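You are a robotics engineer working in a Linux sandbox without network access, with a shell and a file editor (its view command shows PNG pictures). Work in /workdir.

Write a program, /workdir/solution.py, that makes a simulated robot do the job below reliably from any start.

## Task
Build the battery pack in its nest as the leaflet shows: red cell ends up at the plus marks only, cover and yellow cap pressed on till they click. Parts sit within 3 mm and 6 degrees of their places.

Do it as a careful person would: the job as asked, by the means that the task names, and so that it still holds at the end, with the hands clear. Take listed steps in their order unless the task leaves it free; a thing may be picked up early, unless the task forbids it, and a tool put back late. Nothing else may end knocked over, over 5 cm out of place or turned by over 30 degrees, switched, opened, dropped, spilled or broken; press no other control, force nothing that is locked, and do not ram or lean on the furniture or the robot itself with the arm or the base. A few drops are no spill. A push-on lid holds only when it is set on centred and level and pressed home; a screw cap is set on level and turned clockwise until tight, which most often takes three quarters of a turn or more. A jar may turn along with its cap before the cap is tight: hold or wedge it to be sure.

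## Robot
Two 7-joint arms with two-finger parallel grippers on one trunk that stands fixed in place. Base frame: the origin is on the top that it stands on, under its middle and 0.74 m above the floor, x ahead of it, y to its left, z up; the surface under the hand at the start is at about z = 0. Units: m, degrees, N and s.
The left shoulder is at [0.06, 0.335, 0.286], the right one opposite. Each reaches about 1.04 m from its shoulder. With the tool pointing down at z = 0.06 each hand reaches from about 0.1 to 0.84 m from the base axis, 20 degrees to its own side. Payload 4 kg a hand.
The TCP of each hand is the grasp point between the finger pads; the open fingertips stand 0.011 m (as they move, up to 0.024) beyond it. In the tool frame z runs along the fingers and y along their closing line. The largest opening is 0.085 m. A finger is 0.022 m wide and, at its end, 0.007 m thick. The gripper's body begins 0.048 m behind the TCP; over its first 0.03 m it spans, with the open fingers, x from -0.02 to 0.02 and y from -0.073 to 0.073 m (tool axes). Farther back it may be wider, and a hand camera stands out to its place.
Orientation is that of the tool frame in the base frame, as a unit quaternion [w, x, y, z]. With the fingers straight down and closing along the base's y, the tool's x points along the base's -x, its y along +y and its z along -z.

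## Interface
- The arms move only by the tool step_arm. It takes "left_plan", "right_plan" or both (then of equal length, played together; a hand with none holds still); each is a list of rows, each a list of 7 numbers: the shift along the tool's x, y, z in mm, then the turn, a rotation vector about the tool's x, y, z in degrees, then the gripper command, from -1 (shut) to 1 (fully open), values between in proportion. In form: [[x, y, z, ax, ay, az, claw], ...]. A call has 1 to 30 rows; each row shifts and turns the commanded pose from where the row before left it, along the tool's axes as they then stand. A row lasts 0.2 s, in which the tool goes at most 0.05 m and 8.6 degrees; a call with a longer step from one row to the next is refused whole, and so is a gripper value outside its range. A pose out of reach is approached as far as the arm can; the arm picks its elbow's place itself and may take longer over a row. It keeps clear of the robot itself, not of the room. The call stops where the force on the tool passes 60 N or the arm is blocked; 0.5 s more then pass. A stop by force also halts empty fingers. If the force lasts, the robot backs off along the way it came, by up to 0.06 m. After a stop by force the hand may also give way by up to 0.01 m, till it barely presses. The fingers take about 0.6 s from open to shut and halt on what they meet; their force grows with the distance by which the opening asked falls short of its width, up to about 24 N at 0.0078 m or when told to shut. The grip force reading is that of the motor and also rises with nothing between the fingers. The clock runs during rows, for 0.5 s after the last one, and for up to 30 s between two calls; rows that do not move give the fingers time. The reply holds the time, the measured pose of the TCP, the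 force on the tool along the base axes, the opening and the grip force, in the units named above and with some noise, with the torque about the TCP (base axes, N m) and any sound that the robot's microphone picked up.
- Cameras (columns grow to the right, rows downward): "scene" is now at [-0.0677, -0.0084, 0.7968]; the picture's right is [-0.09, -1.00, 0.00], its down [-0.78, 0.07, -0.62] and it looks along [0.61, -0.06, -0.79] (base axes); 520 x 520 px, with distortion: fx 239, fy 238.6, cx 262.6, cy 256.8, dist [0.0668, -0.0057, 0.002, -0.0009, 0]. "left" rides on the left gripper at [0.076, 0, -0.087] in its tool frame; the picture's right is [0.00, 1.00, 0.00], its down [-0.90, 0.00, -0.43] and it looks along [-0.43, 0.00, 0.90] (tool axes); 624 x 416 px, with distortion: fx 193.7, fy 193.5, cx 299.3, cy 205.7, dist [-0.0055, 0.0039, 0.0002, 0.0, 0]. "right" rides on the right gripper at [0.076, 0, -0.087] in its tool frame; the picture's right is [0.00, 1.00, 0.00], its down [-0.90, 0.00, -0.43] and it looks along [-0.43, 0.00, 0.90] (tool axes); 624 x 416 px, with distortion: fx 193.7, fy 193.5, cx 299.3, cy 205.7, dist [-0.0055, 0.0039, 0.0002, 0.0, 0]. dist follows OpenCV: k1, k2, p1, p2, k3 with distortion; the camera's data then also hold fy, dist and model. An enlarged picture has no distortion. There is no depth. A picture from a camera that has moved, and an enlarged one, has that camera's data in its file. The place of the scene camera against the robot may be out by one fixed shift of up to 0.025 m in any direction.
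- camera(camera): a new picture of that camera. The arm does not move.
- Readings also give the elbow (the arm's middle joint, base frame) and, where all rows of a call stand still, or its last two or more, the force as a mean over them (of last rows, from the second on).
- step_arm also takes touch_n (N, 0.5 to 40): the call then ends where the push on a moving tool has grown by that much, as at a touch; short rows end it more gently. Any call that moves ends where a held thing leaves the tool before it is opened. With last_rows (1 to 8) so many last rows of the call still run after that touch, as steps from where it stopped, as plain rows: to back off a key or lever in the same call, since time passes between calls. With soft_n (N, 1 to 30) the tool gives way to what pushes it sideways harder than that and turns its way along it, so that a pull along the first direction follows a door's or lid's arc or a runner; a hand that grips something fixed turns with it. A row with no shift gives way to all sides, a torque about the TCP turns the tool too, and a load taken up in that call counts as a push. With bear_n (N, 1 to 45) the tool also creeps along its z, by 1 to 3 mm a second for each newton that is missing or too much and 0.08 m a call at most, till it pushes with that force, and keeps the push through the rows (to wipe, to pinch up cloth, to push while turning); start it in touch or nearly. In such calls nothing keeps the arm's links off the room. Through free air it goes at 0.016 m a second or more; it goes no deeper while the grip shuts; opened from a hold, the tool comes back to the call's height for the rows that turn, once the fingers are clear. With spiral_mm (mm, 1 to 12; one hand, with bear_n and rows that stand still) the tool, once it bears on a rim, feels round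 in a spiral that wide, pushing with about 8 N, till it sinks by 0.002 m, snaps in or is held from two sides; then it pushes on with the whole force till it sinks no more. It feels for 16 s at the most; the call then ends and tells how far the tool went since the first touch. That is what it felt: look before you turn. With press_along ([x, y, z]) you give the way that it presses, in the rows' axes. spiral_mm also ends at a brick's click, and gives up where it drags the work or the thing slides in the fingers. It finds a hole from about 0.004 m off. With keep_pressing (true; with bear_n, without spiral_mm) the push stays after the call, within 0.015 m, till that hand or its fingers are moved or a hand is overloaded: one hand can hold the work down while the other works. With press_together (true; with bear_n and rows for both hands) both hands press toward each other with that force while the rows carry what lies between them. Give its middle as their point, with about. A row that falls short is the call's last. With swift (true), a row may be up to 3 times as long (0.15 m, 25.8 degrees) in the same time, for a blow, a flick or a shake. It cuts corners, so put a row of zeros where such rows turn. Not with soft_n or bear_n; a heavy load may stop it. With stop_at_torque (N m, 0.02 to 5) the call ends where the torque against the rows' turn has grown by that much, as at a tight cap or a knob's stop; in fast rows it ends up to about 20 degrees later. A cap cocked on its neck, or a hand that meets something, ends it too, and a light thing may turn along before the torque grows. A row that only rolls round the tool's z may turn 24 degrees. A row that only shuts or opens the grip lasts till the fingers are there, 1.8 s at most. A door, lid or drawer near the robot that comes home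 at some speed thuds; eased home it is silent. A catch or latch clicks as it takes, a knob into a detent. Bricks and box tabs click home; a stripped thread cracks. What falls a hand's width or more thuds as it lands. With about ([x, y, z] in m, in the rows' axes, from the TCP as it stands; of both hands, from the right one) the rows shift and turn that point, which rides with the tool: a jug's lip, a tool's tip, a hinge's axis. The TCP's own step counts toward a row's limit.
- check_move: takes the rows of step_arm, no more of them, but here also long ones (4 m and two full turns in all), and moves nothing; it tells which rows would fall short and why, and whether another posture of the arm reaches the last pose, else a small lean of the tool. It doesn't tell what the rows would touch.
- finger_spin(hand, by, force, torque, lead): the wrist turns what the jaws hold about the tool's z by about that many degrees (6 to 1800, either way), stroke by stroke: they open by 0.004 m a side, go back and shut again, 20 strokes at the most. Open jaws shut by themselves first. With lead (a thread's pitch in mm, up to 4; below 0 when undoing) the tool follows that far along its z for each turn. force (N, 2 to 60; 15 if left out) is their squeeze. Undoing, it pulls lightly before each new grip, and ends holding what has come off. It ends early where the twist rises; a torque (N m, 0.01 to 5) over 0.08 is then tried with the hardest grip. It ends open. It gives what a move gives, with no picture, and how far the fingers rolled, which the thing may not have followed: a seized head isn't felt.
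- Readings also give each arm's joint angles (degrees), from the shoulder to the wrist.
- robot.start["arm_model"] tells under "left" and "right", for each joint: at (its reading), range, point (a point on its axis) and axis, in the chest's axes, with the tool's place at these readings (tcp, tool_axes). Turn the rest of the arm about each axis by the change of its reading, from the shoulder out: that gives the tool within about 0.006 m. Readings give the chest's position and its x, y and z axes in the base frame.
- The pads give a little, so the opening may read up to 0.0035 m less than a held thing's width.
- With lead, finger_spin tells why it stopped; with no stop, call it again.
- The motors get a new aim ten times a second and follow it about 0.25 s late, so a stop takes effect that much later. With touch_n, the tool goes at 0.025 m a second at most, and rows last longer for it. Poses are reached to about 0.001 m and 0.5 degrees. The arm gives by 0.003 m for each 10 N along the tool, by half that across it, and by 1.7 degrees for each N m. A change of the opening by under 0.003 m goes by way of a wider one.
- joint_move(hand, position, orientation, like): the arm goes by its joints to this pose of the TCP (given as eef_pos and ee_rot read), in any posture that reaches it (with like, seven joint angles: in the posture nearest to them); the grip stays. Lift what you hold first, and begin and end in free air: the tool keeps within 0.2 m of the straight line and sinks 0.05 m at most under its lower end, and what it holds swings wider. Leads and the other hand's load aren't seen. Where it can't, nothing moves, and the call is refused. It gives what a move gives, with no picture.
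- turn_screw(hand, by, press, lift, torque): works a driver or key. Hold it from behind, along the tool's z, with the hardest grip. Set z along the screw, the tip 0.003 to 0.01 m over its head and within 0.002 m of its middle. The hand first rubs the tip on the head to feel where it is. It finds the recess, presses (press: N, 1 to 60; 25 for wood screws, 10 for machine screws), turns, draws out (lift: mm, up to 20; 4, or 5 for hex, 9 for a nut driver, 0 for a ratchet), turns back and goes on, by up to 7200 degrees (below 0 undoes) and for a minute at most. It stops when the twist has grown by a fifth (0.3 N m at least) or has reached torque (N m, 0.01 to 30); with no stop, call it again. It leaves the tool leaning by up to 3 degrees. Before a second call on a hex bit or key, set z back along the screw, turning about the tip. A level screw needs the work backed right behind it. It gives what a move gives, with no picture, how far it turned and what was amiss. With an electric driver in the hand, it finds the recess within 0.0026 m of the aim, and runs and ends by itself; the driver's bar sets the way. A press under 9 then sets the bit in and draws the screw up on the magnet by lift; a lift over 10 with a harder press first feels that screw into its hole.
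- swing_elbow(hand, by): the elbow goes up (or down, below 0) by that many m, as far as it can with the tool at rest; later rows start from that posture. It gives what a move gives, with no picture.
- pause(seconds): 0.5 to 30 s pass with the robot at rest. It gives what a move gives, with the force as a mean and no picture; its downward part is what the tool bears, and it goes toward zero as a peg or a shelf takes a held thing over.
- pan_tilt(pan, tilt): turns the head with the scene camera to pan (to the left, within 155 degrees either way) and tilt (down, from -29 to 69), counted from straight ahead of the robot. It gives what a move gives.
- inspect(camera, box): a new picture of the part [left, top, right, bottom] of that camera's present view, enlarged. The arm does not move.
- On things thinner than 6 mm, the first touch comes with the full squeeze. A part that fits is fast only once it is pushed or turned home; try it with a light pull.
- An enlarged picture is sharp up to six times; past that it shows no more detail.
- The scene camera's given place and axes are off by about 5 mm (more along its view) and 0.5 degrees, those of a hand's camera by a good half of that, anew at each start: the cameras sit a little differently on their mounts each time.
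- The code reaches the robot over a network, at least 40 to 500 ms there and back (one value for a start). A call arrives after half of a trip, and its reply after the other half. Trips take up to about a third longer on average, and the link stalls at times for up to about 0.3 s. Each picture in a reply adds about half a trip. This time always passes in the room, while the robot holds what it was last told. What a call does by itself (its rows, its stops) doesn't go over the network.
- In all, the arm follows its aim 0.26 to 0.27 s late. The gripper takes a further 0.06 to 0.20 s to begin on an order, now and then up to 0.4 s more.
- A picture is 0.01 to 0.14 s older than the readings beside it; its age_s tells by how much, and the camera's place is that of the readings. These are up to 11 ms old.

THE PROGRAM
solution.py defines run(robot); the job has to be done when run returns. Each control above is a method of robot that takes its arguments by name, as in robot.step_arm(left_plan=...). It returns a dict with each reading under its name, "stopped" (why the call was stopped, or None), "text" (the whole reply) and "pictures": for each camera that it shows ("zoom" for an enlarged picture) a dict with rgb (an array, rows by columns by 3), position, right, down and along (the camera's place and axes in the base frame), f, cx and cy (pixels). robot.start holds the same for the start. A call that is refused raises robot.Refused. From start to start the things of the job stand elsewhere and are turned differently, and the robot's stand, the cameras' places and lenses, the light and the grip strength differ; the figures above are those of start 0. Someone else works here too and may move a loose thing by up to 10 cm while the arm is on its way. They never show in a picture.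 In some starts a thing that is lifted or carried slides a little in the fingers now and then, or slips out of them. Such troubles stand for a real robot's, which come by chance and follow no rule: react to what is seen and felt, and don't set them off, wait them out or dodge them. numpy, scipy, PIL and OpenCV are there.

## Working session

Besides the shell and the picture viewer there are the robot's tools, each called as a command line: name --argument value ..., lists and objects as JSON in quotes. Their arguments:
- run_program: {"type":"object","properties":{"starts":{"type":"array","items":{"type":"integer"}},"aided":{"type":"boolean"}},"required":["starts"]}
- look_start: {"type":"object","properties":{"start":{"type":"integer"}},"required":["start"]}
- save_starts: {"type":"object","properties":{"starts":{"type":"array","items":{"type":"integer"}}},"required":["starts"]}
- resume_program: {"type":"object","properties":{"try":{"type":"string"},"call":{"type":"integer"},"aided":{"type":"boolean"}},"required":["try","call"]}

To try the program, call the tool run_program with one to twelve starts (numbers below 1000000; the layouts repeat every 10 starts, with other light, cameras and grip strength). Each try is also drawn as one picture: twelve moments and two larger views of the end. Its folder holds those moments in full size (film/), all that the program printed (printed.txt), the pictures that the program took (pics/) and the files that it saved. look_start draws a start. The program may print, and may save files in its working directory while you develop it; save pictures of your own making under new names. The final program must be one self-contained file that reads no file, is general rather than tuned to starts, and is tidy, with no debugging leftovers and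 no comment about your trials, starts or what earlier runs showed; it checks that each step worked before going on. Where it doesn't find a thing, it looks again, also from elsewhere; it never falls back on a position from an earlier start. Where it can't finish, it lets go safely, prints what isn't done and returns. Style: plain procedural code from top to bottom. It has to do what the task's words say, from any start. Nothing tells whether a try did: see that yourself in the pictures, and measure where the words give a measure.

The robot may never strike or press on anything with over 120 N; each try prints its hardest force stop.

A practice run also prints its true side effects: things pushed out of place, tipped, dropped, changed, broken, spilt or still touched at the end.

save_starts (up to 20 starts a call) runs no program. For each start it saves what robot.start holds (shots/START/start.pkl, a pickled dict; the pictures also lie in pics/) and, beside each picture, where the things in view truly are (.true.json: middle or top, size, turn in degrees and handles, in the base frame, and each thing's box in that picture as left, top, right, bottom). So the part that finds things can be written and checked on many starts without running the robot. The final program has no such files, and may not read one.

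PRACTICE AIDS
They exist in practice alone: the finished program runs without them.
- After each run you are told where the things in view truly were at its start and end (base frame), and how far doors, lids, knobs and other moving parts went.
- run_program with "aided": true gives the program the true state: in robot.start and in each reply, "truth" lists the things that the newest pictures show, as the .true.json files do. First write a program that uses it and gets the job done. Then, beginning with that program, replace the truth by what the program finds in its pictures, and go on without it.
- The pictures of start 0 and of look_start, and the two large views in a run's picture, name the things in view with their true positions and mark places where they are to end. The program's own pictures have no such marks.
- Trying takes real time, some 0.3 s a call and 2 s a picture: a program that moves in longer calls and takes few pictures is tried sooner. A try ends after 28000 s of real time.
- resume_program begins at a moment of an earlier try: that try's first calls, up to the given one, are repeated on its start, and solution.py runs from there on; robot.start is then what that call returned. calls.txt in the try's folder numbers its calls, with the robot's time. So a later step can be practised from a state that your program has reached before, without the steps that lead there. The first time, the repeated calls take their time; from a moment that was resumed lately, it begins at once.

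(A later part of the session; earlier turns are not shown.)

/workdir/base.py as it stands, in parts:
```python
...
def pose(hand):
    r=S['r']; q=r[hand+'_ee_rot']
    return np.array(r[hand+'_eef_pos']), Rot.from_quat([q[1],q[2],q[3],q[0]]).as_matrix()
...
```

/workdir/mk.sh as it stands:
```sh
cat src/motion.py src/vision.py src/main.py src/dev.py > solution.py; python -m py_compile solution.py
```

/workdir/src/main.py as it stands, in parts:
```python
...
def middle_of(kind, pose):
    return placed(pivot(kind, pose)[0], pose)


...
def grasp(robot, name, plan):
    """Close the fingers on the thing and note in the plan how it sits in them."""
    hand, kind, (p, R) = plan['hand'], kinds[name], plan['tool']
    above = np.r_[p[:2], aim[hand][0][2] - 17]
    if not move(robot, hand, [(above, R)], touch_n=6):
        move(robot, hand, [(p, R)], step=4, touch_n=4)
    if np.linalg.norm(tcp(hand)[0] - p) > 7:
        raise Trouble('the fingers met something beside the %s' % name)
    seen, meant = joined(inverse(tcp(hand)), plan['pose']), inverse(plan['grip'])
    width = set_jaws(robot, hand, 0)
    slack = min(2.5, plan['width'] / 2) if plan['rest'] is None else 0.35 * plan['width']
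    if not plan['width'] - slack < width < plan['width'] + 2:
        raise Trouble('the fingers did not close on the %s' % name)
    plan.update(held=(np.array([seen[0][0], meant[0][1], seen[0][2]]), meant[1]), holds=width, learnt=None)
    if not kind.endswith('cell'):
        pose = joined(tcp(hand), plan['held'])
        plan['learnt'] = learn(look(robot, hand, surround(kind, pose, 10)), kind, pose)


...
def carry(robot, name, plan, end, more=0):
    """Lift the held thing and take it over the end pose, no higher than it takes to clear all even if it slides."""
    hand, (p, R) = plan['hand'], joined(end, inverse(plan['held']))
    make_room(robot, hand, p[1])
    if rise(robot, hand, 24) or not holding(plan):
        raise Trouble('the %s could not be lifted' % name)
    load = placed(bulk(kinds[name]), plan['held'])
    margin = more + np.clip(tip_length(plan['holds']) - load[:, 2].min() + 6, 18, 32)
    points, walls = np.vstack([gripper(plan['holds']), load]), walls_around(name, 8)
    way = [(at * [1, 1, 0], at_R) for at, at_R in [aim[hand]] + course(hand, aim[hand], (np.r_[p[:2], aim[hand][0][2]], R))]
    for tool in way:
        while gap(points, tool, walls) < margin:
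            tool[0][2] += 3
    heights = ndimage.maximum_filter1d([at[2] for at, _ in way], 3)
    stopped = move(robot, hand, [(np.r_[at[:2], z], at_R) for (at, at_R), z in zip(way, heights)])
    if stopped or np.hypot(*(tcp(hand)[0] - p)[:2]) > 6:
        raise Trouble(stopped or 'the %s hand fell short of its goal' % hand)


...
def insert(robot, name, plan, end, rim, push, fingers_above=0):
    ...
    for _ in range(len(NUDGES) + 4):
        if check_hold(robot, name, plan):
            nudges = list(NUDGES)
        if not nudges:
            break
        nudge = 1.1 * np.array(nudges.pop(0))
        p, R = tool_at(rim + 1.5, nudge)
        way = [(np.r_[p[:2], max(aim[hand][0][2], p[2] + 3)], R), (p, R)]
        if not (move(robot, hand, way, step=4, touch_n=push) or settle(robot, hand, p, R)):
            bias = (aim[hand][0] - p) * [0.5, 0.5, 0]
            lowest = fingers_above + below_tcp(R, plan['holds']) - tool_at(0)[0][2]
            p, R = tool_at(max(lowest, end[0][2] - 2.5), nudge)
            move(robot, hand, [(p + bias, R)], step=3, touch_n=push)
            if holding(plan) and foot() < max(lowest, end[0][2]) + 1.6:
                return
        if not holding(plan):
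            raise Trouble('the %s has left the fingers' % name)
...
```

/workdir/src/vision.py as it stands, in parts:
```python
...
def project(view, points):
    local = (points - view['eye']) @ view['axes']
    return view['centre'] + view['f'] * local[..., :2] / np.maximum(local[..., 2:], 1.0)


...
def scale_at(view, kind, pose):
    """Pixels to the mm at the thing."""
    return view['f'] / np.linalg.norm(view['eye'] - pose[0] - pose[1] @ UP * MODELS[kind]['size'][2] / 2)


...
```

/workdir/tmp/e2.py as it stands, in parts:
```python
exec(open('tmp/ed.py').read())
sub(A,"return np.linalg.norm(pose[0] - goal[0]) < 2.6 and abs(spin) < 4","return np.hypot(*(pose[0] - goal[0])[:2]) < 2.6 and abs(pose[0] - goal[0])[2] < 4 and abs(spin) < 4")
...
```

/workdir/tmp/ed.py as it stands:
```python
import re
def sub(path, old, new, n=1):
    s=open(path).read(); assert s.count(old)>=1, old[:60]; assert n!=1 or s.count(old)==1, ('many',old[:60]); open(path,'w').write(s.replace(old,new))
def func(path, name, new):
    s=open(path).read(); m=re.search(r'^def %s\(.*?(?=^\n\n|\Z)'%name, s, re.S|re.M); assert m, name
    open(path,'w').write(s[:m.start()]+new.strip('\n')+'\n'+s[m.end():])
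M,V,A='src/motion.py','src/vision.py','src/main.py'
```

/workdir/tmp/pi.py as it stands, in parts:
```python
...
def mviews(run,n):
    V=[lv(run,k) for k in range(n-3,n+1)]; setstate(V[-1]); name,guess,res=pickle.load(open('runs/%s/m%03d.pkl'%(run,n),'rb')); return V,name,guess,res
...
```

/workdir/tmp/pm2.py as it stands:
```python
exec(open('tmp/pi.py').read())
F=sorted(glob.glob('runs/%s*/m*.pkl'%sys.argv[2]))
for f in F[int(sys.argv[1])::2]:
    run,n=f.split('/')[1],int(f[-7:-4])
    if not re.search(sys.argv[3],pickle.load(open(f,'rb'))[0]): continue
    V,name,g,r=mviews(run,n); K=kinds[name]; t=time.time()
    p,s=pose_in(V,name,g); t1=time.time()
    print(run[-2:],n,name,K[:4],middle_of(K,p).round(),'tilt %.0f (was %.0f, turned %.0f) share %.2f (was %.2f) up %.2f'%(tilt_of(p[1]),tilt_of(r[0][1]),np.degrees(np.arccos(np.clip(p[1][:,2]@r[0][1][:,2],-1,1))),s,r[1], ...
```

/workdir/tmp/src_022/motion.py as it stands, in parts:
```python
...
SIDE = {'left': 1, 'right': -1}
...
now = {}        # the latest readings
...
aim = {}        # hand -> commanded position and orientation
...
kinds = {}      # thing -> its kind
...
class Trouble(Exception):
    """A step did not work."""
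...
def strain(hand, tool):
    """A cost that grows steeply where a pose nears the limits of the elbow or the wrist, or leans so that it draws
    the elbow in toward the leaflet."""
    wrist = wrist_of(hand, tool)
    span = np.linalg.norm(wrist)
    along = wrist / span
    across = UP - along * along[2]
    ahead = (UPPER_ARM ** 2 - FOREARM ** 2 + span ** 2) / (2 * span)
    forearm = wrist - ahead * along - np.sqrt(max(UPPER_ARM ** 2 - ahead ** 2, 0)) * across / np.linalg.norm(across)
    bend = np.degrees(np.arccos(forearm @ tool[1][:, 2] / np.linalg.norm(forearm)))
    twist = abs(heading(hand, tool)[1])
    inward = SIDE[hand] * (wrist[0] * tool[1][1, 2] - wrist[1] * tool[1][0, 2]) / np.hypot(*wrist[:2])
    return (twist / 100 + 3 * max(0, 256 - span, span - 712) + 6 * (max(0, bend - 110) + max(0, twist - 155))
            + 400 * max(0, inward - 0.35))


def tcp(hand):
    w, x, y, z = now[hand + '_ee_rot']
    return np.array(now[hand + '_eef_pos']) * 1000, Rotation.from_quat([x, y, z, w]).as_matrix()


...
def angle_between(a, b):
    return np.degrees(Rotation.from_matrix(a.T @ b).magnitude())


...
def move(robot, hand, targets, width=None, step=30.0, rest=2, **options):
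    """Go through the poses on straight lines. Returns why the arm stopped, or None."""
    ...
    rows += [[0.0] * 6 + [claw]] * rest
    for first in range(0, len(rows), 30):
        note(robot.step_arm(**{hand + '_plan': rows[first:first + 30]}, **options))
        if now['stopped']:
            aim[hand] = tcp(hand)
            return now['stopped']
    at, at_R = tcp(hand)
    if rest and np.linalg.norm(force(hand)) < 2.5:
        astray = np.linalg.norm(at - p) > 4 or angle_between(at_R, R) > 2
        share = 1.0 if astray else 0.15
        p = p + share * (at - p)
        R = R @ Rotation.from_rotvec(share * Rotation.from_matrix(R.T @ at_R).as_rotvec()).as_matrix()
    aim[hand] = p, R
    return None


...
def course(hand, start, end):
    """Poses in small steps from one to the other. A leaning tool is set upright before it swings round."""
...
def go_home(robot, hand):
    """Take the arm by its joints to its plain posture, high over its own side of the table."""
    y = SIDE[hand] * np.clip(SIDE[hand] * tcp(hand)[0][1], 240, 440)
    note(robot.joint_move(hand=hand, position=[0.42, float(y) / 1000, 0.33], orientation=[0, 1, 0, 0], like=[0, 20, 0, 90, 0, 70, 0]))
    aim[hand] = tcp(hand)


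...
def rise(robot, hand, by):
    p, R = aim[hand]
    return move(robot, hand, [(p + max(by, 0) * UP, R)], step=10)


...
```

```bash
cd /workdir && cat > tmp/e3.py <<'E'
exec(open('tmp/ed.py').read())
sub(M,"astray = np.linalg.norm(at - p) > 4 or angle_between(at_R, R) > 2","astray = np.linalg.norm(at - p) > 9 or angle_between(at_R, R) > 3")
func(M,'settle','''
def settle(robot, hand, p, R, tolerance):
    """Take out the error that friction in the joints has left, sideways above all. Returns why the arm stopped, or None."""
    for _ in range(3):
        at, at_R = tcp(hand)
        if np.hypot(*(p - at)[:2]) < tolerance and abs(p[2] - at[2]) < 3 * tolerance and angle_between(at_R, R) < 1.25 * tolerance:
            return None
        stopped = move(robot, hand, [(aim[hand][0] + 0.8 * (p - at), R @ at_R.T @ aim[hand][1])])
        if stopped:
            return stopped
    return None
''')
func(M,'travel','''
def travel(robot, hand, p, R, height, width=None, slack=10):
    """Rise to the height, cross over and come down to the pose. An arm that has wound itself up, or has fallen
    short, goes home first."""
    _, _, upper_roll, _, fore_roll, bend, _ = now[hand + '_joint angles']
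    wound = max(abs(upper_roll), abs(fore_roll)) > 70 or bend < 10 or aim[hand][1][2, 2] > -0.8
    far = angle_between(aim[hand][1], R) > 20 or np.linalg.norm(aim[hand][0] - p) > 150
    for by_home in (wound and far, True):
        if by_home:
            rise(robot, hand, 250 - aim[hand][0][2])
            go_home(robot, hand)
        p0, R0 = aim[hand]
        height = max(height, p[2])
        start, end = (np.r_[p0[:2], max(height, p0[2])], R0), (np.r_[p[:2], height], R)
        way = [start] * int(start[0][2] > p0[2] + 1) + course(hand, start, end) + [(p, R)] * int(height > p[2])
        stopped = move(robot, hand, way, width)
        if stopped:
            raise Trouble(stopped)
        if np.linalg.norm(tcp(hand)[0] - p) < slack:
            return
    raise Trouble('the %s hand fell short of its goal' % hand)
''')
sub(M,"            + 400 * max(0, inward - 0.35))","            + 400 * max(0, inward - 0.35) + 0.5 * max(0, -200 - SIDE[hand] * tool[0][1]))")
sub(M,'''"""A cost that grows steeply where a pose nears the limits of the elbow or the wrist, or leans so that it draws
    the elbow in toward the leaflet."""''','''"""A cost that grows steeply where a pose nears the limits of the elbow or the wrist, lies far across the trunk,
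    or leans so that it draws the elbow in toward the leaflet."""''')
sub(A,"or settle(robot, hand, p, R)):","or settle(robot, hand, p, R, 0.4)):")
sub(A,"""    if not move(robot, hand, [(above, R)], touch_n=6):
        move(robot, hand, [(p, R)], step=4, touch_n=4)
""","""    if not (move(robot, hand, [(above, R)], touch_n=6) or settle(robot, hand, above, R, 1.3)):
        move(robot, hand, [(p + (aim[hand][0] - above) * [0.5, 0.5, 0], R)], step=4, touch_n=4)
""")
sub(A,"np.hypot(*(tcp(hand)[0] - p)[:2]) > 6:","np.hypot(*(tcp(hand)[0] - p)[:2]) > 10:")
E
python tmp/e3.py; sh mk.sh
(OMP_NUM_THREADS=1 python tmp/pm2.py 0 02 'plate|spring|button' > tmp/o0.txt 2>&1 &  OMP_NUM_THREADS=1 python tmp/pm2.py 1 02 'plate|spring|button' > tmp/o1.txt 2>&1; wait); sort -k1,1n -k2,2n tmp/o0.txt tmp/o1.txt
```

```text
45 28 wide plate wide [551. 161.  18.] tilt 39 (was 38, turned 0) share 1.00 (was 1.00) up 0.80 truth [  0.5   9.5 -10.8] tilt 142 3s
46 27 button butt [507.  55.   9.] tilt 0 (was 0, turned 0) share 0.90 (was 0.93) up 1.00  3s
48 64 button butt [552.  -4.   9.] tilt 180 (was 0, turned 180) share 0.96 (was 0.61) up 0.85  3s
53 59 narrow plate narr [529.  10.   6.] tilt 17 (was 17, turned 0) share 0.53 (was 0.53) up 0.36 truth [-0.6  0.  -2.2] tilt 119 3s
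53 67 narrow plate narr [ 427. -105.   89.] tilt 0 (was 0, turned 0) share 0.86 (was 0.86) up 0.88 truth [ -0.7   0.1 -14.4] tilt 178 3s
53 72 narrow plate narr [ 427. -105.   89.] tilt 0 (was 0, turned 0) share 0.92 (was 0.92) up 0.99 truth [ -0.6   0.1 -14.4] tilt 178 3s
53 78 narrow plate narr [ 427. -105.   89.] tilt 0 (was 0, turned 0) share 0.91 (was 0.91) up 0.93 truth [ -0.7   0.1 -14.2] tilt 178 3s
53 84 narrow plate narr [ 426. -105.   89.] tilt 0 (was 0, turned 0) share 0.91 (was 0.91) up 0.98 truth [ -0.5  -0.1 -14.4] tilt 178 3s
53 90 narrow plate narr [ 427. -105.   89.] tilt 0 (was 0, turned 0) share 0.90 (was 0.90) up 0.99 truth [ -0.6  -0.1 -14.5] tilt 178 2s
53 97 narrow plate narr [ 427. -105.   89.] tilt 0 (was 0, turned 0) share 0.91 (was 0.91) up 0.96 truth [ -0.6   0.  -14.3] tilt 178 3s
53 103 narrow plate narr [ 426. -105.   89.] tilt 0 (was 0, turned 0) share 0.94 (was 0.94) up 0.94 truth [ -0.3   0.2 -14.3] tilt 178 3s
53 109 narrow plate narr [ 427. -105.   89.] tilt 0 (was 0, turned 0) share 0.91 (was 0.91) up 0.98 truth [ -0.7   0.  -14.3] tilt 178 3s
53 115 narrow plate narr [ 427. -105.   89.] tilt 0 (was 0, turned 0) share 0.91 (was 0.91) up 0.96 truth [ -0.6  -0.  -14.1] tilt 178 3s
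53 121 narrow plate narr [ 427. -105.   89.] tilt 0 (was 0, turned 0) share 0.95 (was 0.95) up 0.97 truth [ -0.5  -0.  -14.2] tilt 178 3s
53 127 narrow plate narr [ 427. -105.   89.] tilt 0 (was 0, turned 0) share 0.92 (was 0.92) up 0.86 truth [ -0.7  -0.1 -14.4] tilt 178 3s
53 133 narrow plate narr [ 427. -105.   89.] tilt 0 (was 0, turned 0) share 0.91 (was 0.91) up 0.94 truth [ -0.7   0.1 -14.3] tilt 178 2s
53 139 narrow plate narr [ 427. -105.   90.] tilt 0 (was 0, turned 0) share 0.93 (was 0.93) up 0.97 truth [ -0.6  -0.1 -14.5] tilt 178 3s
53 144 narrow plate narr [ 427. -105.   89.] tilt 0 (was 0, turned 0) share 0.92 (was 0.92) up 0.94 truth [ -0.7  -0.1 -14.4] tilt 178 3s
53 150 narrow plate narr [ 427. -105.   90.] tilt 0 (was 0, turned 0) share 0.91 (was 0.91) up 0.98 truth [ -0.7   0.  -14.7] tilt 178 2s
53 156 narrow plate narr [ 427. -105.   89.] tilt 0 (was 0, turned 0) share 0.91 (was 0.91) up 0.96 truth [ -0.5  -0.2 -14.3] tilt 178 2s
55 77 spring spri [521. 300.  10.] tilt 0 (was 0, turned 0) share 0.74 (was 0.73) up 0.86  2s
56 137 spring spri [435. 163.   8.] tilt 44 (was 44, turned 0) share 0.38 (was 0.38) up 0.70  2s
56 146 spring spri [435. 164.   6.] tilt 0 (was 0, turned 0) share 0.37 (was 0.37) up 0.78  2s
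56 177 button butt [552. 136.  10.] tilt 0 (was 0, turned 0) share 0.88 (was 0.89) up 1.00  3s
56 199 button butt [553. 135.  10.] tilt 0 (was 0, turned 0) share 0.88 (was 0.86) up 1.00  3s
56 221 button butt [551. 135.  10.] tilt 0 (was 0, turned 0) share 0.88 (was 0.88) up 1.00  3s
56 245 button butt [553. 136.  10.] tilt 0 (was 0, turned 0) share 0.89 (was 0.85) up 1.00  3s
58 145 wide plate wide [503. -18.  18.] tilt 38 (was 38, turned 0) share 0.93 (was 0.93) up 0.60 truth [ -7.4   5.  -11.3] tilt 142 3s
58 151 wide plate wide [503. -18.  19.] tilt 38 (was 38, turned 0) share 0.98 (was 0.98) up 0.56 truth [ -7.5   5.1 -11.7] tilt 142 3s
58 157 wide plate wide [503. -18.  19.] tilt 38 (was 38, turned 0) share 0.98 (was 0.98) up 0.60 truth [ -7.4   5.2 -11.5] tilt 142 3s
58 163 wide plate wide [504. -18.  18.] tilt 38 (was 38, turned 0) share 0.96 (was 0.96) up 0.59 truth [ -7.6   5.  -11.4] tilt 142 3s
58 169 wide plate wide [503. -18.  19.] tilt 38 (was 38, turned 0) share 0.97 (was 0.97) up 0.59 truth [ -7.4   5.  -11.6] tilt 142 3s
58 175 wide plate wide [503. -18.  18.] tilt 38 (was 38, turned 0) share 0.99 (was 0.99) up 0.61 truth [ -7.3   5.1 -11.4] tilt 142 3s
58 181 wide plate wide [504. -18.  19.] tilt 38 (was 38, turned 0) share 0.91 (was 0.91) up 0.55 truth [ -7.5   5.  -11.6] tilt 142 3s
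58 187 wide plate wide [503. -18.  18.] tilt 38 (was 38, turned 0) share 0.92 (was 0.92) up 0.59 truth [ -7.4   5.  -11.3] tilt 142 3s
58 193 wide plate wide [503. -18.  18.] tilt 38 (was 38, turned 0) share 0.92 (was 0.92) up 0.61 truth [ -7.5   4.9 -11.5] tilt 142 3s
```

```bash
cd /workdir && cat > tmp/q.py <<'E'
exec(open('tmp/pi.py').read())
ims=[]
for run,n in (('020_start45',28),('022_start53',59),('022_start58',145),('020_start48',64),('022_start56',137),('022_start56',146)):
    V,name,g,r=mviews(run,n); p=r[0]; K=kinds[name]
    for v in V:
        u=project(v,middle_of(K,p)).astype(int); h=int(scale_at(v,K,p)*(36 if 'plate' in K else 24))
        im=np.pad(v['rgb'],((200,200),(200,200),(0,0)))[u[1]+200-h:u[1]+200+h,u[0]+200-h:u[0]+200+h]
        ims.append(cv2.resize(im,(200,200),interpolation=cv2.INTER_CUBIC))
cv2.imwrite('tmp/m.png',np.vstack([np.hstack(ims[k:k+8]) for k in range(0,len(ims),8)])[...,::-1])
E
python tmp/q.py
```

```text
(no output)
```

View /workdir/tmp/m.png

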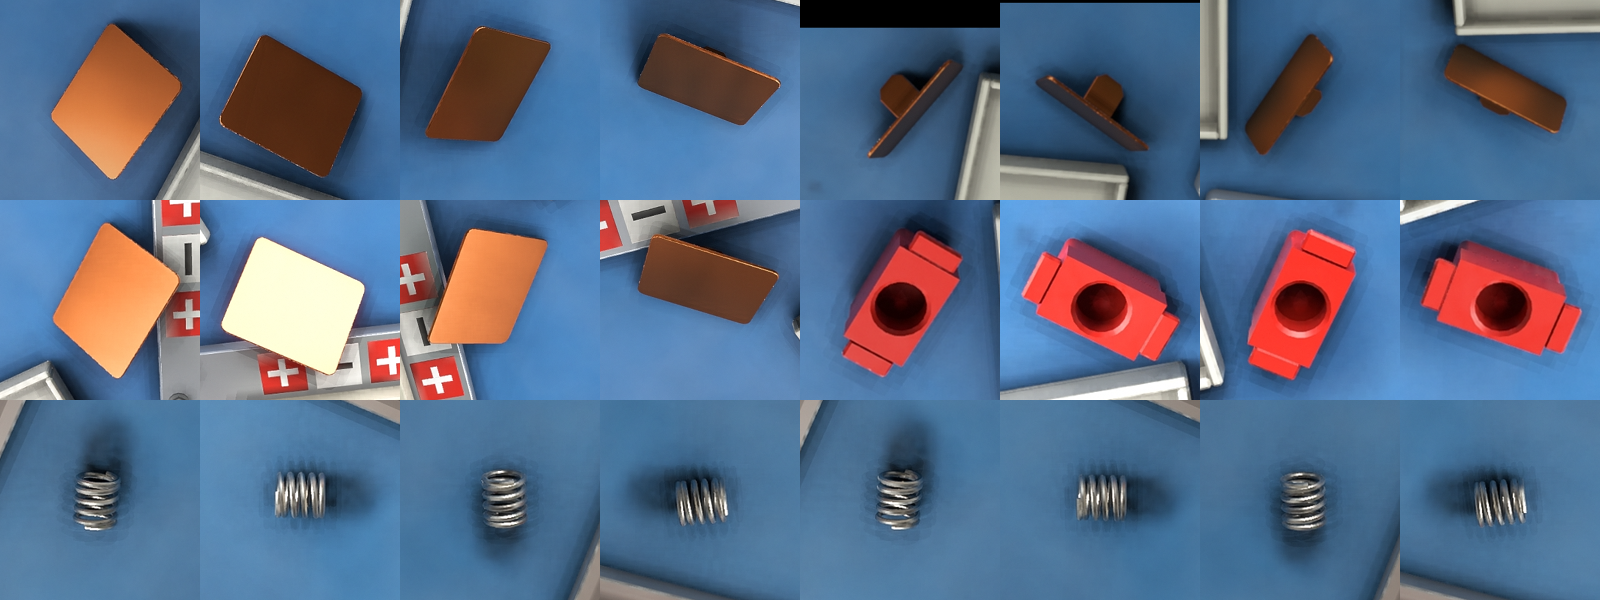

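```bash
cd /workdir && sh mk.sh && cp -r src tmp/src_025
```

```text
(no output)
```

run_program --starts '[52,60,61,62,63,64,65,66,67,68,69,70]'

```text
start 52: the program ran to its end; ended at 696 s after 373 calls; force stops 0; side effects: none; picture: runs/025_start52/film.png
truly, at the start (base frame, m): pack shell middle [0.382, -0.235, 0.012], turned 107.0 degrees; pack cell middle [0.462, -0.216, 0.039], turned 90.0 degrees; pack cell middle [0.462, -0.3, 0.039], turned 90.0 degrees; pack cell middle [0.462, -0.258, 0.039], turned 90.0 degrees; pack cell middle [0.462, -0.342, 0.039], turned 90.0 degrees; pack cell middle [0.462, -0.384, 0.039], turned 90.0 degrees; pack cell middle [0.508, -0.258, 0.039], turned 90.0 degrees; pack cell middle [0.508, -0.216, 0.039], turned 90.0 degrees; pack cell middle [0.508, -0.3, 0.039], turned 90.0 degrees; pack cell middle [0.508, -0.342, 0.039], turned 90.0 degrees; pack cell middle [0.508, -0.384, 0.039], turned 90.0 degrees; cell frame middle [0.336, -0.385, 0.008], turned 101.0 degrees; narrow bus plate middle [0.472, 0.159, 0.012], turned 72.0 degrees; wide bus plate middle [0.489, 0.208, 0.012], turned 72.0 degrees; wide bus plate middle [0.508, 0.266, 0.012], turned 72.0 degrees; protection board middle [0.362, 0.177, 0.011], turned 90.0 degrees
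truly, at the end (base frame, m): pack shell middle [0.425, -0.05, 0.02], turned 90.0 degrees; pack cell middle [0.412, -0.093, 0.043], turned 92.0 degrees; pack cell middle [0.412, -0.05, 0.043], turned 90.0 degrees; pack cell middle [0.437, -0.072, 0.043], turned 90.0 degrees; pack cell middle [0.437, -0.029, 0.043], turned 90.0 degrees; pack cell middle [0.412, -0.007, 0.043], turned 90.0 degrees; pack cell middle [0.437, -0.093, 0.043], turned 91.0 degrees; pack cell middle [0.412, -0.072, 0.043], turned 90.0 degrees; pack cell middle [0.412, -0.029, 0.043], turned 91.0 degrees; pack cell middle [0.437, -0.051, 0.043], turned 91.0 degrees; pack cell middle [0.437, -0.007, 0.043], turned 90.0 degrees; cell frame middle [0.425, -0.05, 0.074], turned 90.0 degrees; narrow bus plate middle [0.424, -0.093, 0.085], turned 90.0 degrees; wide bus plate middle [0.424, -0.061, 0.085], turned 90.0 degrees; wide bus plate middle [0.425, -0.018, 0.085], turned 90.0 degrees; protection board middle [0.424, -0.051, 0.092], turned 89.0 degrees

start 60: the program ran to its end; ended at 707 s after 343 calls; force stops 0; side effects: none; picture: runs/025_start60/film.png
truly, at the start (base frame, m): pack shell middle [0.387, -0.227, 0.012], turned 84.0 degrees; pack cell middle [0.462, -0.216, 0.039], turned 90.0 degrees; pack cell middle [0.462, -0.3, 0.039], turned 90.0 degrees; pack cell middle [0.462, -0.258, 0.039], turned 90.0 degrees; pack cell middle [0.462, -0.342, 0.039], turned 90.0 degrees; pack cell middle [0.462, -0.384, 0.039], turned 90.0 degrees; pack cell middle [0.508, -0.258, 0.039], turned 90.0 degrees; pack cell middle [0.508, -0.216, 0.039], turned 90.0 degrees; pack cell middle [0.508, -0.3, 0.039], turned 90.0 degrees; pack cell middle [0.508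, -0.342, 0.039], turned 90.0 degrees; pack cell middle [0.508, -0.384, 0.039], turned 90.0 degrees; cell frame middle [0.355, -0.433, 0.008], turned 55.0 degrees; narrow bus plate middle [0.524, 0.086, 0.012], turned 86.0 degrees; wide bus plate middle [0.528, 0.138, 0.012], turned 86.0 degrees; wide bus plate middle [0.532, 0.198, 0.012], turned 86.0 degrees; protection board middle [0.4, 0.163, 0.011], turned 76.0 degrees
truly, at the end (base frame, m): pack shell middle [0.425, -0.05, 0.02], turned 90.0 degrees; pack cell middle [0.413, -0.093, 0.043], turned 90.0 degrees; pack cell middle [0.413, -0.049, 0.043], turned 90.0 degrees; pack cell middle [0.438, -0.071, 0.043], turned 90.0 degrees; pack cell middle [0.438, -0.028, 0.043], turned 90.0 degrees; pack cell middle [0.413, -0.007, 0.043], turned 90.0 degrees; pack cell middle [0.438, -0.093, 0.043], turned 90.0 degrees; pack cell middle [0.413, -0.071, 0.043], turned 90.0 degrees; pack cell middle [0.413, -0.028, 0.043], turned 90.0 degrees; pack cell middle [0.438, -0.049, 0.043], turned 90.0 degrees; pack cell middle [0.438, -0.007, 0.043], turned 90.0 degrees; cell frame middle [0.425, -0.05, 0.074], turned 90.0 degrees; narrow bus plate middle [0.426, -0.093, 0.085], turned 90.0 degrees; wide bus plate middle [0.426, -0.061, 0.085], turned 90.0 degrees; wide bus plate middle [0.425, -0.018, 0.085], turned 90.0 degrees; protection board middle [0.425, -0.05, 0.092], turned 90.0 degrees

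start 61: the program ran to its end; ended at 1011 s after 560 calls; force stops 0; side effects: none; picture: runs/025_start61/film.png
truly, at the start (base frame, m): pack shell middle [0.389, -0.217, 0.012], turned 107.0 degrees; pack cell middle [0.462, -0.216, 0.039], turned 90.0 degrees; pack cell middle [0.462, -0.3, 0.039], turned 90.0 degrees; pack cell middle [0.462, -0.258, 0.039], turned 90.0 degrees; pack cell middle [0.462, -0.342, 0.039], turned 90.0 degrees; pack cell middle [0.462, -0.384, 0.039], turned 90.0 degrees; pack cell middle [0.508, -0.258, 0.039], turned 90.0 degrees; pack cell middle [0.508, -0.216, 0.039], turned 90.0 degrees; pack cell middle [0.508, -0.3, 0.039], turned 90.0 degrees; pack cell middle [0.508, -0.342, 0.039], turned 90.0 degrees; pack cell middle [0.508, -0.384, 0.039], turned 90.0 degrees; cell frame middle [0.284, -0.275, 0.008], turned 93.0 degrees; narrow bus plate middle [0.562, 0.078, 0.012], turned 91.0 degrees; wide bus plate middle [0.561, 0.13, 0.012], turned 91.0 degrees; wide bus plate middle [0.56, 0.191, 0.012], turned 91.0 degrees; protection board middle [0.404, 0.148, 0.011], turned 65.0 degrees
truly, at the end (base frame, m): pack shell middle [0.426, -0.05, 0.02], turned 90.0 degrees; pack cell middle [0.413, -0.093, 0.043], turned 89.0 degrees; pack cell middle [0.413, -0.05, 0.043], turned 94.0 degrees; pack cell middle [0.438, -0.071, 0.043], turned 89.0 degrees; pack cell middle [0.438, -0.029, 0.043], turned 79.0 degrees; pack cell middle [0.413, -0.007, 0.043], turned 93.0 degrees; pack cell middle [0.438, -0.093, 0.043], turned 91.0 degrees; pack cell middle [0.413, -0.071, 0.043], turned 91.0 degrees; pack cell middle [0.413, -0.028, 0.043], turned 86.0 degrees; pack cell middle [0.438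, -0.05, 0.043], turned 91.0 degrees; pack cell middle [0.438, -0.007, 0.043], turned 95.0 degrees; cell frame middle [0.426, -0.05, 0.074], turned 90.0 degrees; narrow bus plate middle [0.425, -0.093, 0.085], turned -90.0 degrees; wide bus plate middle [0.426, -0.062, 0.085], turned 90.0 degrees; wide bus plate middle [0.426, -0.019, 0.085], turned 90.0 degrees; protection board middle [0.425, -0.052, 0.092], turned 91.0 degrees
narrow plate: stopped in row 13 (left hand): the held thing left the tool; the commanded pose is now the measured one
narrow plate: the narrow plate does not sit right
narrow plate: the fingers did not close on the narrow plate
narrow plate: the fingers did not close on the narrow plate
narrow plate: the narrow plate could not be lifted
narrow plate: the fingers did not close on the narrow plate
narrow plate: the narrow plate does not go in

start 62: the program ran to its end; ended at 639 s after 343 calls; force stops 0; side effects: none; picture: runs/025_start62/film.png
truly, at the start (base frame, m): pack shell middle [0.382, -0.235, 0.012], turned 107.0 degrees; pack cell middle [0.462, -0.216, 0.039], turned 90.0 degrees; pack cell middle [0.462, -0.3, 0.039], turned 90.0 degrees; pack cell middle [0.462, -0.258, 0.039], turned 90.0 degrees; pack cell middle [0.462, -0.342, 0.039], turned 90.0 degrees; pack cell middle [0.462, -0.384, 0.039], turned 90.0 degrees; pack cell middle [0.508, -0.258, 0.039], turned 90.0 degrees; pack cell middle [0.508, -0.216, 0.039], turned 90.0 degrees; pack cell middle [0.508, -0.3, 0.039], turned 90.0 degrees; pack cell middle [0.508, -0.342, 0.039], turned 90.0 degrees; pack cell middle [0.508, -0.384, 0.039], turned 90.0 degrees; cell frame middle [0.336, -0.385, 0.008], turned 101.0 degrees;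 narrow bus plate middle [0.472, 0.159, 0.012], turned 72.0 degrees; wide bus plate middle [0.489, 0.208, 0.012], turned 72.0 degrees; wide bus plate middle [0.508, 0.266, 0.012], turned 72.0 degrees; protection board middle [0.362, 0.177, 0.011], turned 90.0 degrees
truly, at the end (base frame, m): pack shell middle [0.426, -0.049, 0.02], turned 90.0 degrees; pack cell middle [0.413, -0.092, 0.043], turned 90.0 degrees; pack cell middle [0.413, -0.049, 0.043], turned 90.0 degrees; pack cell middle [0.438, -0.071, 0.043], turned 90.0 degrees; pack cell middle [0.438, -0.028, 0.043], turned 90.0 degrees; pack cell middle [0.413, -0.006, 0.043], turned 90.0 degrees; pack cell middle [0.438, -0.092, 0.043], turned 90.0 degrees; pack cell middle [0.413, -0.071, 0.043], turned 90.0 degrees; pack cell middle [0.413, -0.028, 0.043], turned 90.0 degrees; pack cell middle [0.438, -0.049, 0.043], turned 90.0 degrees; pack cell middle [0.438, -0.006, 0.043], turned 91.0 degrees; cell frame middle [0.426, -0.049, 0.074], turned 90.0 degrees; narrow bus plate middle [0.425, -0.091, 0.085], turned 90.0 degrees; wide bus plate middle [0.426, -0.06, 0.085], turned 90.0 degrees; wide bus plate middle [0.426, -0.017, 0.085], turned 90.0 degrees; protection board middle [0.426, -0.049, 0.092], turned 90.0 degrees

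start 63: the program ran to its end; ended at 791 s after 397 calls; force stops 0; side effects: none; picture: runs/025_start63/film.png
truly, at the start (base frame, m): pack shell middle [0.35, -0.228, 0.012], turned 101.0 degrees; pack cell middle [0.462, -0.216, 0.039], turned 90.0 degrees; pack cell middle [0.462, -0.3, 0.039], turned 90.0 degrees; pack cell middle [0.462, -0.258, 0.039], turned 90.0 degrees; pack cell middle [0.462, -0.342, 0.039], turned 90.0 degrees; pack cell middle [0.462, -0.384, 0.039], turned 90.0 degrees; pack cell middle [0.508, -0.258, 0.039], turned 90.0 degrees; pack cell middle [0.508, -0.216, 0.039], turned 90.0 degrees; pack cell middle [0.508, -0.3, 0.039], turned 90.0 degrees; pack cell middle [0.508, -0.342, 0.039], turned 90.0 degrees; pack cell middle [0.508, -0.384, 0.039], turned 90.0 degrees; cell frame middle [0.327, -0.416, 0.008], turned 122.0 degrees; narrow bus plate middle [0.56, 0.081, 0.012], turned 98.0 degrees; wide bus plate middle [0.552, 0.133, 0.012], turned 98.0 degrees; wide bus plate middle [0.543, 0.193, 0.012], turned 98.0 degrees; protection board middle [0.37, 0.169, 0.011], turned 79.0 degrees
truly, at the end (base frame, m): pack shell middle [0.426, -0.05, 0.02], turned 90.0 degrees; pack cell middle [0.413, -0.092, 0.043], turned 90.0 degrees; pack cell middle [0.413, -0.05, 0.043], turned 90.0 degrees; pack cell middle [0.438, -0.071, 0.043], turned 90.0 degrees; pack cell middle [0.438, -0.028, 0.043], turned 90.0 degrees; pack cell middle [0.413, -0.007, 0.043], turned 90.0 degrees; pack cell middle [0.438, -0.092, 0.043], turned 90.0 degrees; pack cell middle [0.413, -0.071, 0.043], turned 90.0 degrees; pack cell middle [0.413, -0.028, 0.043], turned 90.0 degrees; pack cell middle [0.438,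 -0.049, 0.043], turned 90.0 degrees; pack cell middle [0.438, -0.006, 0.043], turned 90.0 degrees; cell frame middle [0.426, -0.049, 0.074], turned 90.0 degrees; narrow bus plate middle [0.426, -0.093, 0.085], turned 90.0 degrees; wide bus plate middle [0.425, -0.06, 0.085], turned 90.0 degrees; wide bus plate middle [0.426, -0.018, 0.085], turned 90.0 degrees; protection board middle [0.425, -0.05, 0.092], turned 90.0 degrees
frame: stopped in row 11 (right hand): the held thing left the tool; the commanded pose is now the measured one
board: stopped in row 10 (left hand): the held thing left the tool; the commanded pose is now the measured one

start 64: the program ran to its end; ended at 793 s after 356 calls; force stops 0; side effects: none; picture: runs/025_start64/film.png
truly, at the start (base frame, m): pack shell middle [0.386, -0.237, 0.012], turned 83.0 degrees; pack cell middle [0.462, -0.216, 0.039], turned 90.0 degrees; pack cell middle [0.462, -0.3, 0.039], turned 90.0 degrees; pack cell middle [0.462, -0.258, 0.039], turned 90.0 degrees; pack cell middle [0.462, -0.342, 0.039], turned 90.0 degrees; pack cell middle [0.462, -0.384, 0.039], turned 90.0 degrees; pack cell middle [0.508, -0.258, 0.039], turned 90.0 degrees; pack cell middle [0.508, -0.216, 0.039], turned 90.0 degrees; pack cell middle [0.508, -0.3, 0.039], turned 90.0 degrees; pack cell middle [0.508, -0.342, 0.039], turned 90.0 degrees; pack cell middle [0.508, -0.384, 0.039], turned 90.0 degrees; cell frame middle [0.252, -0.367, 0.008], turned 93.0 degrees; narrow bus plate middle [0.55, 0.006, 0.012], turned 91.0 degrees; wide bus plate middle [0.549, 0.058, 0.012], turned 91.0 degrees; wide bus plate middle [0.549, 0.119, 0.012], turned 91.0 degrees; protection board middle [0.408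, 0.138, 0.011], turned 86.0 degrees
truly, at the end (base frame, m): pack shell middle [0.425, -0.05, 0.02], turned 90.0 degrees; pack cell middle [0.413, -0.093, 0.043], turned 90.0 degrees; pack cell middle [0.413, -0.05, 0.043], turned 76.0 degrees; pack cell middle [0.438, -0.071, 0.043], turned 90.0 degrees; pack cell middle [0.438, -0.029, 0.043], turned 105.0 degrees; pack cell middle [0.412, -0.007, 0.043], turned 90.0 degrees; pack cell middle [0.438, -0.093, 0.043], turned 90.0 degrees; pack cell middle [0.413, -0.071, 0.043], turned 90.0 degrees; pack cell middle [0.413, -0.029, 0.043], turned 90.0 degrees; pack cell middle [0.438, -0.05, 0.043], turned 91.0 degrees; pack cell middle [0.437, -0.007, 0.043], turned 90.0 degrees; cell frame middle [0.425, -0.05, 0.074], turned 90.0 degrees; narrow bus plate middle [0.426, -0.093, 0.085], turned 90.0 degrees; wide bus plate middle [0.425, -0.06, 0.085], turned 90.0 degrees; wide bus plate middle [0.426, -0.018, 0.085], turned 90.0 degrees; protection board middle [0.426, -0.05, 0.092], turned 90.0 degrees

start 65: the program ran to its end; ended at 964 s after 438 calls; force stops 0; side effects: none; picture: runs/025_start65/film.png
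truly, at the start (base frame, m): pack shell middle [0.375, -0.123, 0.012], turned 98.0 degrees; pack cell middle [0.462, -0.116, 0.039], turned 90.0 degrees; pack cell middle [0.462, -0.2, 0.039], turned 90.0 degrees; pack cell middle [0.462, -0.158, 0.039], turned 90.0 degrees; pack cell middle [0.462, -0.242, 0.039], turned 90.0 degrees; pack cell middle [0.462, -0.284, 0.039], turned 90.0 degrees; pack cell middle [0.508, -0.158, 0.039], turned 90.0 degrees; pack cell middle [0.508, -0.116, 0.039], turned 90.0 degrees; pack cell middle [0.508, -0.2, 0.039], turned 90.0 degrees; pack cell middle [0.508, -0.242, 0.039], turned 90.0 degrees; pack cell middle [0.508, -0.284, 0.039], turned 90.0 degrees; cell frame middle [0.326, -0.311, 0.008], turned 77.0 degrees; narrow bus plate middle [0.558, 0.243, 0.012], turned 97.0 degrees; wide bus plate middle [0.552, 0.294, 0.012], turned 97.0 degrees; wide bus plate middle [0.544, 0.355, 0.012], turned 97.0 degrees; protection board middle [0.367, 0.227, 0.011], turned 77.0 degrees
truly, at the end (base frame, m): pack shell middle [0.425, 0.05, 0.02], turned 90.0 degrees; pack cell middle [0.413, 0.007, 0.043], turned 53.0 degrees; pack cell middle [0.413, 0.05, 0.043], turned 89.0 degrees; pack cell middle [0.438, 0.029, 0.043], turned 45.0 degrees; pack cell middle [0.438, 0.072, 0.043], turned 90.0 degrees; pack cell middle [0.438, 0.007, 0.043], turned 89.0 degrees; pack cell middle [0.413, 0.028, 0.043], turned 44.0 degrees; pack cell middle [0.413, 0.072, 0.043], turned 90.0 degrees; pack cell middle [0.438, 0.05, 0.043], turned 101.0 degrees; pack cell middle [0.438, 0.093, 0.043], turned 89.0 degrees; cell frame middle [0.425, 0.05, 0.074], turned 90.0 degrees; narrow bus plate middle [0.426, 0.007, 0.085], turned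 90.0 degrees; wide bus plate middle [0.426, 0.039, 0.085], turned 90.0 degrees; wide bus plate middle [0.426, 0.081, 0.085], turned 90.0 degrees; protection board middle [0.426, 0.05, 0.092], turned 90.0 degrees; latch spring middle [0.426, 0.094, 0.089], turned 12.0 degrees
cell 7: the cell 7 could not be lifted
cell 10: the cell 10 could not be lifted
board: stopped in row 7 (left hand): the held thing left the tool; the commanded pose is now the measured one

start 66: the program ran to its end; ended at 811 s after 366 calls; force stops 0; side effects: none; picture: runs/025_start66/film.png
truly, at the start (base frame, m): pack shell middle [0.38, -0.096, 0.012], turned 90.0 degrees; pack cell middle [0.462, -0.116, 0.039], turned 90.0 degrees; pack cell middle [0.462, -0.2, 0.039], turned 90.0 degrees; pack cell middle [0.462, -0.158, 0.039], turned 90.0 degrees; pack cell middle [0.462, -0.242, 0.039], turned 90.0 degrees; pack cell middle [0.462, -0.284, 0.039], turned 90.0 degrees; pack cell middle [0.508, -0.158, 0.039], turned 90.0 degrees; pack cell middle [0.508, -0.116, 0.039], turned 90.0 degrees; pack cell middle [0.508, -0.2, 0.039], turned 90.0 degrees; pack cell middle [0.508, -0.242, 0.039], turned 90.0 degrees; pack cell middle [0.508, -0.284, 0.039], turned 90.0 degrees; cell frame middle [0.366, -0.31, 0.008], turned 90.0 degrees; narrow bus plate middle [0.483, 0.256, 0.012], turned 78.0 degrees; wide bus plate middle [0.494, 0.307, 0.012], turned 78.0 degrees; wide bus plate middle [0.506, 0.367, 0.012], turned 78.0 degrees; protection board middle [0.365, 0.255, 0.011], turned 93.0 degrees
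truly, at the end (base frame, m): pack shell middle [0.426, 0.051, 0.02], turned 90.0 degrees; pack cell middle [0.413, 0.008, 0.043], turned 45.0 degrees; pack cell middle [0.413, 0.05, 0.043], turned 90.0 degrees; pack cell middle [0.438, 0.029, 0.043], turned 45.0 degrees; pack cell middle [0.438, 0.072, 0.043], turned 91.0 degrees; pack cell middle [0.413, 0.093, 0.043], turned 90.0 degrees; pack cell middle [0.438, 0.008, 0.043], turned 90.0 degrees; pack cell middle [0.413, 0.029, 0.043], turned 45.0 degrees; pack cell middle [0.413, 0.072, 0.043], turned 89.0 degrees; pack cell middle [0.438, 0.051, 0.043], turned 89.0 degrees; pack cell middle [0.438, 0.093, 0.043], turned 90.0 degrees; cell frame middle [0.426, 0.051, 0.074], turned 90.0 degrees; narrow bus plate middle [0.426, 0.008, 0.085], turned 90.0 degrees; wide bus plate middle [0.426, 0.04, 0.085], turned 90.0 degrees; wide bus plate middle [0.425, 0.083, 0.085], turned 90.0 degrees; protection board middle [0.426, 0.051, 0.092], turned 90.0 degrees

start 67: the program ran to its end; ended at 710 s after 357 calls; force stops 0; side effects: none; picture: runs/025_start67/film.png
truly, at the start (base frame, m): pack shell middle [0.348, -0.064, 0.012], turned 114.0 degrees; pack cell middle [0.462, -0.116, 0.039], turned 90.0 degrees; pack cell middle [0.462, -0.2, 0.039], turned 90.0 degrees; pack cell middle [0.462, -0.158, 0.039], turned 90.0 degrees; pack cell middle [0.462, -0.242, 0.039], turned 90.0 degrees; pack cell middle [0.462, -0.284, 0.039], turned 90.0 degrees; pack cell middle [0.508, -0.158, 0.039], turned 90.0 degrees; pack cell middle [0.508, -0.116, 0.039], turned 90.0 degrees; pack cell middle [0.508, -0.2, 0.039], turned 90.0 degrees; pack cell middle [0.508, -0.242, 0.039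], turned 90.0 degrees; pack cell middle [0.508, -0.284, 0.039], turned 90.0 degrees; cell frame middle [0.289, -0.313, 0.008], turned 79.0 degrees; narrow bus plate middle [0.461, 0.245, 0.012], turned 87.0 degrees; wide bus plate middle [0.463, 0.297, 0.012], turned 87.0 degrees; wide bus plate middle [0.466, 0.358, 0.012], turned 87.0 degrees; protection board middle [0.328, 0.158, 0.011], turned 97.0 degrees
truly, at the end (base frame, m): pack shell middle [0.425, 0.05, 0.02], turned 90.0 degrees; pack cell middle [0.413, 0.007, 0.043], turned 45.0 degrees; pack cell middle [0.413, 0.05, 0.043], turned 90.0 degrees; pack cell middle [0.438, 0.029, 0.043], turned 45.0 degrees; pack cell middle [0.438, 0.072, 0.043], turned 90.0 degrees; pack cell middle [0.412, 0.093, 0.043], turned 90.0 degrees; pack cell middle [0.438, 0.007, 0.043], turned 90.0 degrees; pack cell middle [0.413, 0.028, 0.043], turned 45.0 degrees; pack cell middle [0.413, 0.072, 0.043], turned 90.0 degrees; pack cell middle [0.438, 0.05, 0.043], turned 90.0 degrees; pack cell middle [0.437, 0.093, 0.043], turned 90.0 degrees; cell frame middle [0.425, 0.05, 0.074], turned 90.0 degrees; narrow bus plate middle [0.425, 0.007, 0.085], turned 89.0 degrees; wide bus plate middle [0.425, 0.04, 0.085], turned 90.0 degrees; wide bus plate middle [0.425, 0.083, 0.085], turned 90.0 degrees; protection board middle [0.425, 0.051, 0.092], turned 90.0 degrees

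start 68: the program ran to its end; ended at 1043 s after 472 calls; force stops 0; side effects: none; picture: runs/025_start68/film.png
truly, at the start (base frame, m): pack shell middle [0.384, -0.244, 0.012], turned 74.0 degrees; pack cell middle [0.462, -0.216, 0.039], turned 90.0 degrees; pack cell middle [0.462, -0.3, 0.039], turned 90.0 degrees; pack cell middle [0.462, -0.258, 0.039], turned 90.0 degrees; pack cell middle [0.462, -0.342, 0.039], turned 90.0 degrees; pack cell middle [0.462, -0.384, 0.039], turned 90.0 degrees; pack cell middle [0.508, -0.258, 0.039], turned 90.0 degrees; pack cell middle [0.508, -0.216, 0.039], turned 90.0 degrees; pack cell middle [0.508, -0.3, 0.039], turned 90.0 degrees; pack cell middle [0.508, -0.342, 0.039], turned 90.0 degrees; pack cell middle [0.508, -0.384, 0.039], turned 90.0 degrees; cell frame middle [0.275, -0.351, 0.008], turned 72.0 degrees; narrow bus plate middle [0.562, 0.07, 0.012], turned 113.0 degrees; wide bus plate middle [0.542, 0.118, 0.012], turned 113.0 degrees; wide bus plate middle [0.518, 0.174, 0.012], turned 113.0 degrees; protection board middle [0.365, 0.099, 0.011], turned 83.0 degrees
truly, at the end (base frame, m): pack shell middle [0.426, -0.049, 0.02], turned 90.0 degrees; pack cell middle [0.413, -0.093, 0.043], turned 90.0 degrees; pack cell middle [0.413, -0.049, 0.043], turned 90.0 degrees; pack cell middle [0.438, -0.071, 0.043], turned 90.0 degrees; pack cell middle [0.438, -0.028, 0.043], turned 90.0 degrees; pack cell middle [0.413, -0.006, 0.043], turned 90.0 degrees; pack cell middle [0.438, -0.092, 0.043], turned 90.0 degrees; pack cell middle [0.413, -0.071, 0.043], turned 89.0 degrees; pack cell middle [0.413, -0.028, 0.043], turned 90.0 degrees; pack cell middle [0.438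, -0.049, 0.043], turned 11.0 degrees; pack cell middle [0.438, -0.007, 0.043], turned 90.0 degrees; cell frame middle [0.425, -0.049, 0.074], turned 90.0 degrees; narrow bus plate middle [0.426, -0.092, 0.085], turned 90.0 degrees; wide bus plate middle [0.426, -0.06, 0.085], turned 90.0 degrees; wide bus plate middle [0.425, -0.017, 0.085], turned 90.0 degrees; protection board middle [0.426, -0.049, 0.092], turned 90.0 degrees
shell: the shell could not be lifted
cell 9: stopped in row 16 (right hand): the held thing left the tool; the commanded pose is now the measured one
button: stopped in row 10 (left hand): the held thing left the tool; the commanded pose is now the measured one

start 69: the program ran to its end; ended at 730 s after 352 calls; force stops 0; side effects: none; picture: runs/025_start69/film.png
truly, at the start (base frame, m): pack shell middle [0.328, -0.332, 0.012], turned 105.0 degrees; pack cell middle [0.462, -0.316, 0.039], turned 90.0 degrees; pack cell middle [0.462, -0.4, 0.039], turned 90.0 degrees; pack cell middle [0.462, -0.358, 0.039], turned 90.0 degrees; pack cell middle [0.462, -0.442, 0.039], turned 90.0 degrees; pack cell middle [0.462, -0.484, 0.039], turned 90.0 degrees; pack cell middle [0.508, -0.358, 0.039], turned 90.0 degrees; pack cell middle [0.508, -0.316, 0.039], turned 90.0 degrees; pack cell middle [0.508, -0.4, 0.039], turned 90.0 degrees; pack cell middle [0.508, -0.442, 0.039], turned 90.0 degrees; pack cell middle [0.508, -0.484, 0.039], turned 90.0 degrees; cell frame middle [0.336, -0.5, 0.008], turned 59.0 degrees; narrow bus plate middle [0.504, -0.004, 0.012], turned 85.0 degrees; wide bus plate middle [0.508, 0.048, 0.012], turned 85.0 degrees; wide bus plate middle [0.513, 0.109, 0.012], turned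 85.0 degrees; protection board middle [0.374, 0.059, 0.011], turned 76.0 degrees
truly, at the end (base frame, m): pack shell middle [0.425, -0.149, 0.02], turned -90.0 degrees; pack cell middle [0.413, -0.192, 0.043], turned 90.0 degrees; pack cell middle [0.413, -0.15, 0.043], turned 90.0 degrees; pack cell middle [0.438, -0.171, 0.043], turned 90.0 degrees; pack cell middle [0.438, -0.128, 0.043], turned 89.0 degrees; pack cell middle [0.413, -0.107, 0.043], turned 90.0 degrees; pack cell middle [0.438, -0.192, 0.043], turned 90.0 degrees; pack cell middle [0.413, -0.171, 0.043], turned 90.0 degrees; pack cell middle [0.413, -0.128, 0.043], turned 90.0 degrees; pack cell middle [0.438, -0.149, 0.043], turned 90.0 degrees; pack cell middle [0.438, -0.106, 0.043], turned 90.0 degrees; cell frame middle [0.425, -0.149, 0.074], turned 90.0 degrees; narrow bus plate middle [0.425, -0.192, 0.085], turned 90.0 degrees; wide bus plate middle [0.426, -0.16, 0.085], turned 90.0 degrees; wide bus plate middle [0.425, -0.118, 0.085], turned 90.0 degrees; protection board middle [0.425, -0.15, 0.092], turned 89.0 degrees

start 70: the program ran to its end; ended at 662 s after 346 calls; force stops 0; side effects: none; picture: runs/025_start70/film.png
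truly, at the start (base frame, m): pack shell middle [0.387, -0.227, 0.012], turned 84.0 degrees; pack cell middle [0.462, -0.216, 0.039], turned 90.0 degrees; pack cell middle [0.462, -0.3, 0.039], turned 90.0 degrees; pack cell middle [0.462, -0.258, 0.039], turned 90.0 degrees; pack cell middle [0.462, -0.342, 0.039], turned 90.0 degrees; pack cell middle [0.462, -0.384, 0.039], turned 90.0 degrees; pack cell middle [0.508, -0.258, 0.039], turned 90.0 degrees; pack cell middle [0.508, -0.216, 0.039], turned 90.0 degrees; pack cell middle [0.508, -0.3, 0.039], turned 90.0 degrees; pack cell middle [0.508, -0.342, 0.039], turned 90.0 degrees; pack cell middle [0.508, -0.384, 0.039], turned 90.0 degrees; cell frame middle [0.355, -0.433, 0.008], turned 55.0 degrees; narrow bus plate middle [0.524, 0.086, 0.012], turned 86.0 degrees; wide bus plate middle [0.528, 0.138, 0.012], turned 86.0 degrees; wide bus plate middle [0.532, 0.198, 0.012], turned 86.0 degrees; protection board middle [0.4, 0.163, 0.011], turned 76.0 degrees
truly, at the end (base frame, m): pack shell middle [0.426, -0.049, 0.02], turned 90.0 degrees; pack cell middle [0.413, -0.092, 0.043], turned 90.0 degrees; pack cell middle [0.413, -0.049, 0.043], turned 90.0 degrees; pack cell middle [0.438, -0.071, 0.043], turned 90.0 degrees; pack cell middle [0.438, -0.028, 0.043], turned 90.0 degrees; pack cell middle [0.413, -0.006, 0.043], turned 90.0 degrees; pack cell middle [0.438, -0.092, 0.043], turned 90.0 degrees; pack cell middle [0.413, -0.071, 0.043], turned 90.0 degrees; pack cell middle [0.413, -0.028, 0.043], turned 90.0 degrees; pack cell middle [0.438, -0.049, 0.043], turned 90.0 degrees; pack cell middle [0.438, -0.007, 0.043], turned 90.0 degrees; cell frame middle [0.426, -0.049, 0.074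], turned 90.0 degrees; narrow bus plate middle [0.426, -0.092, 0.085], turned 90.0 degrees; wide bus plate middle [0.426, -0.06, 0.085], turned 90.0 degrees; wide bus plate middle [0.426, -0.017, 0.085], turned 90.0 degrees; protection board middle [0.426, -0.05, 0.092], turned 90.0 degrees
```

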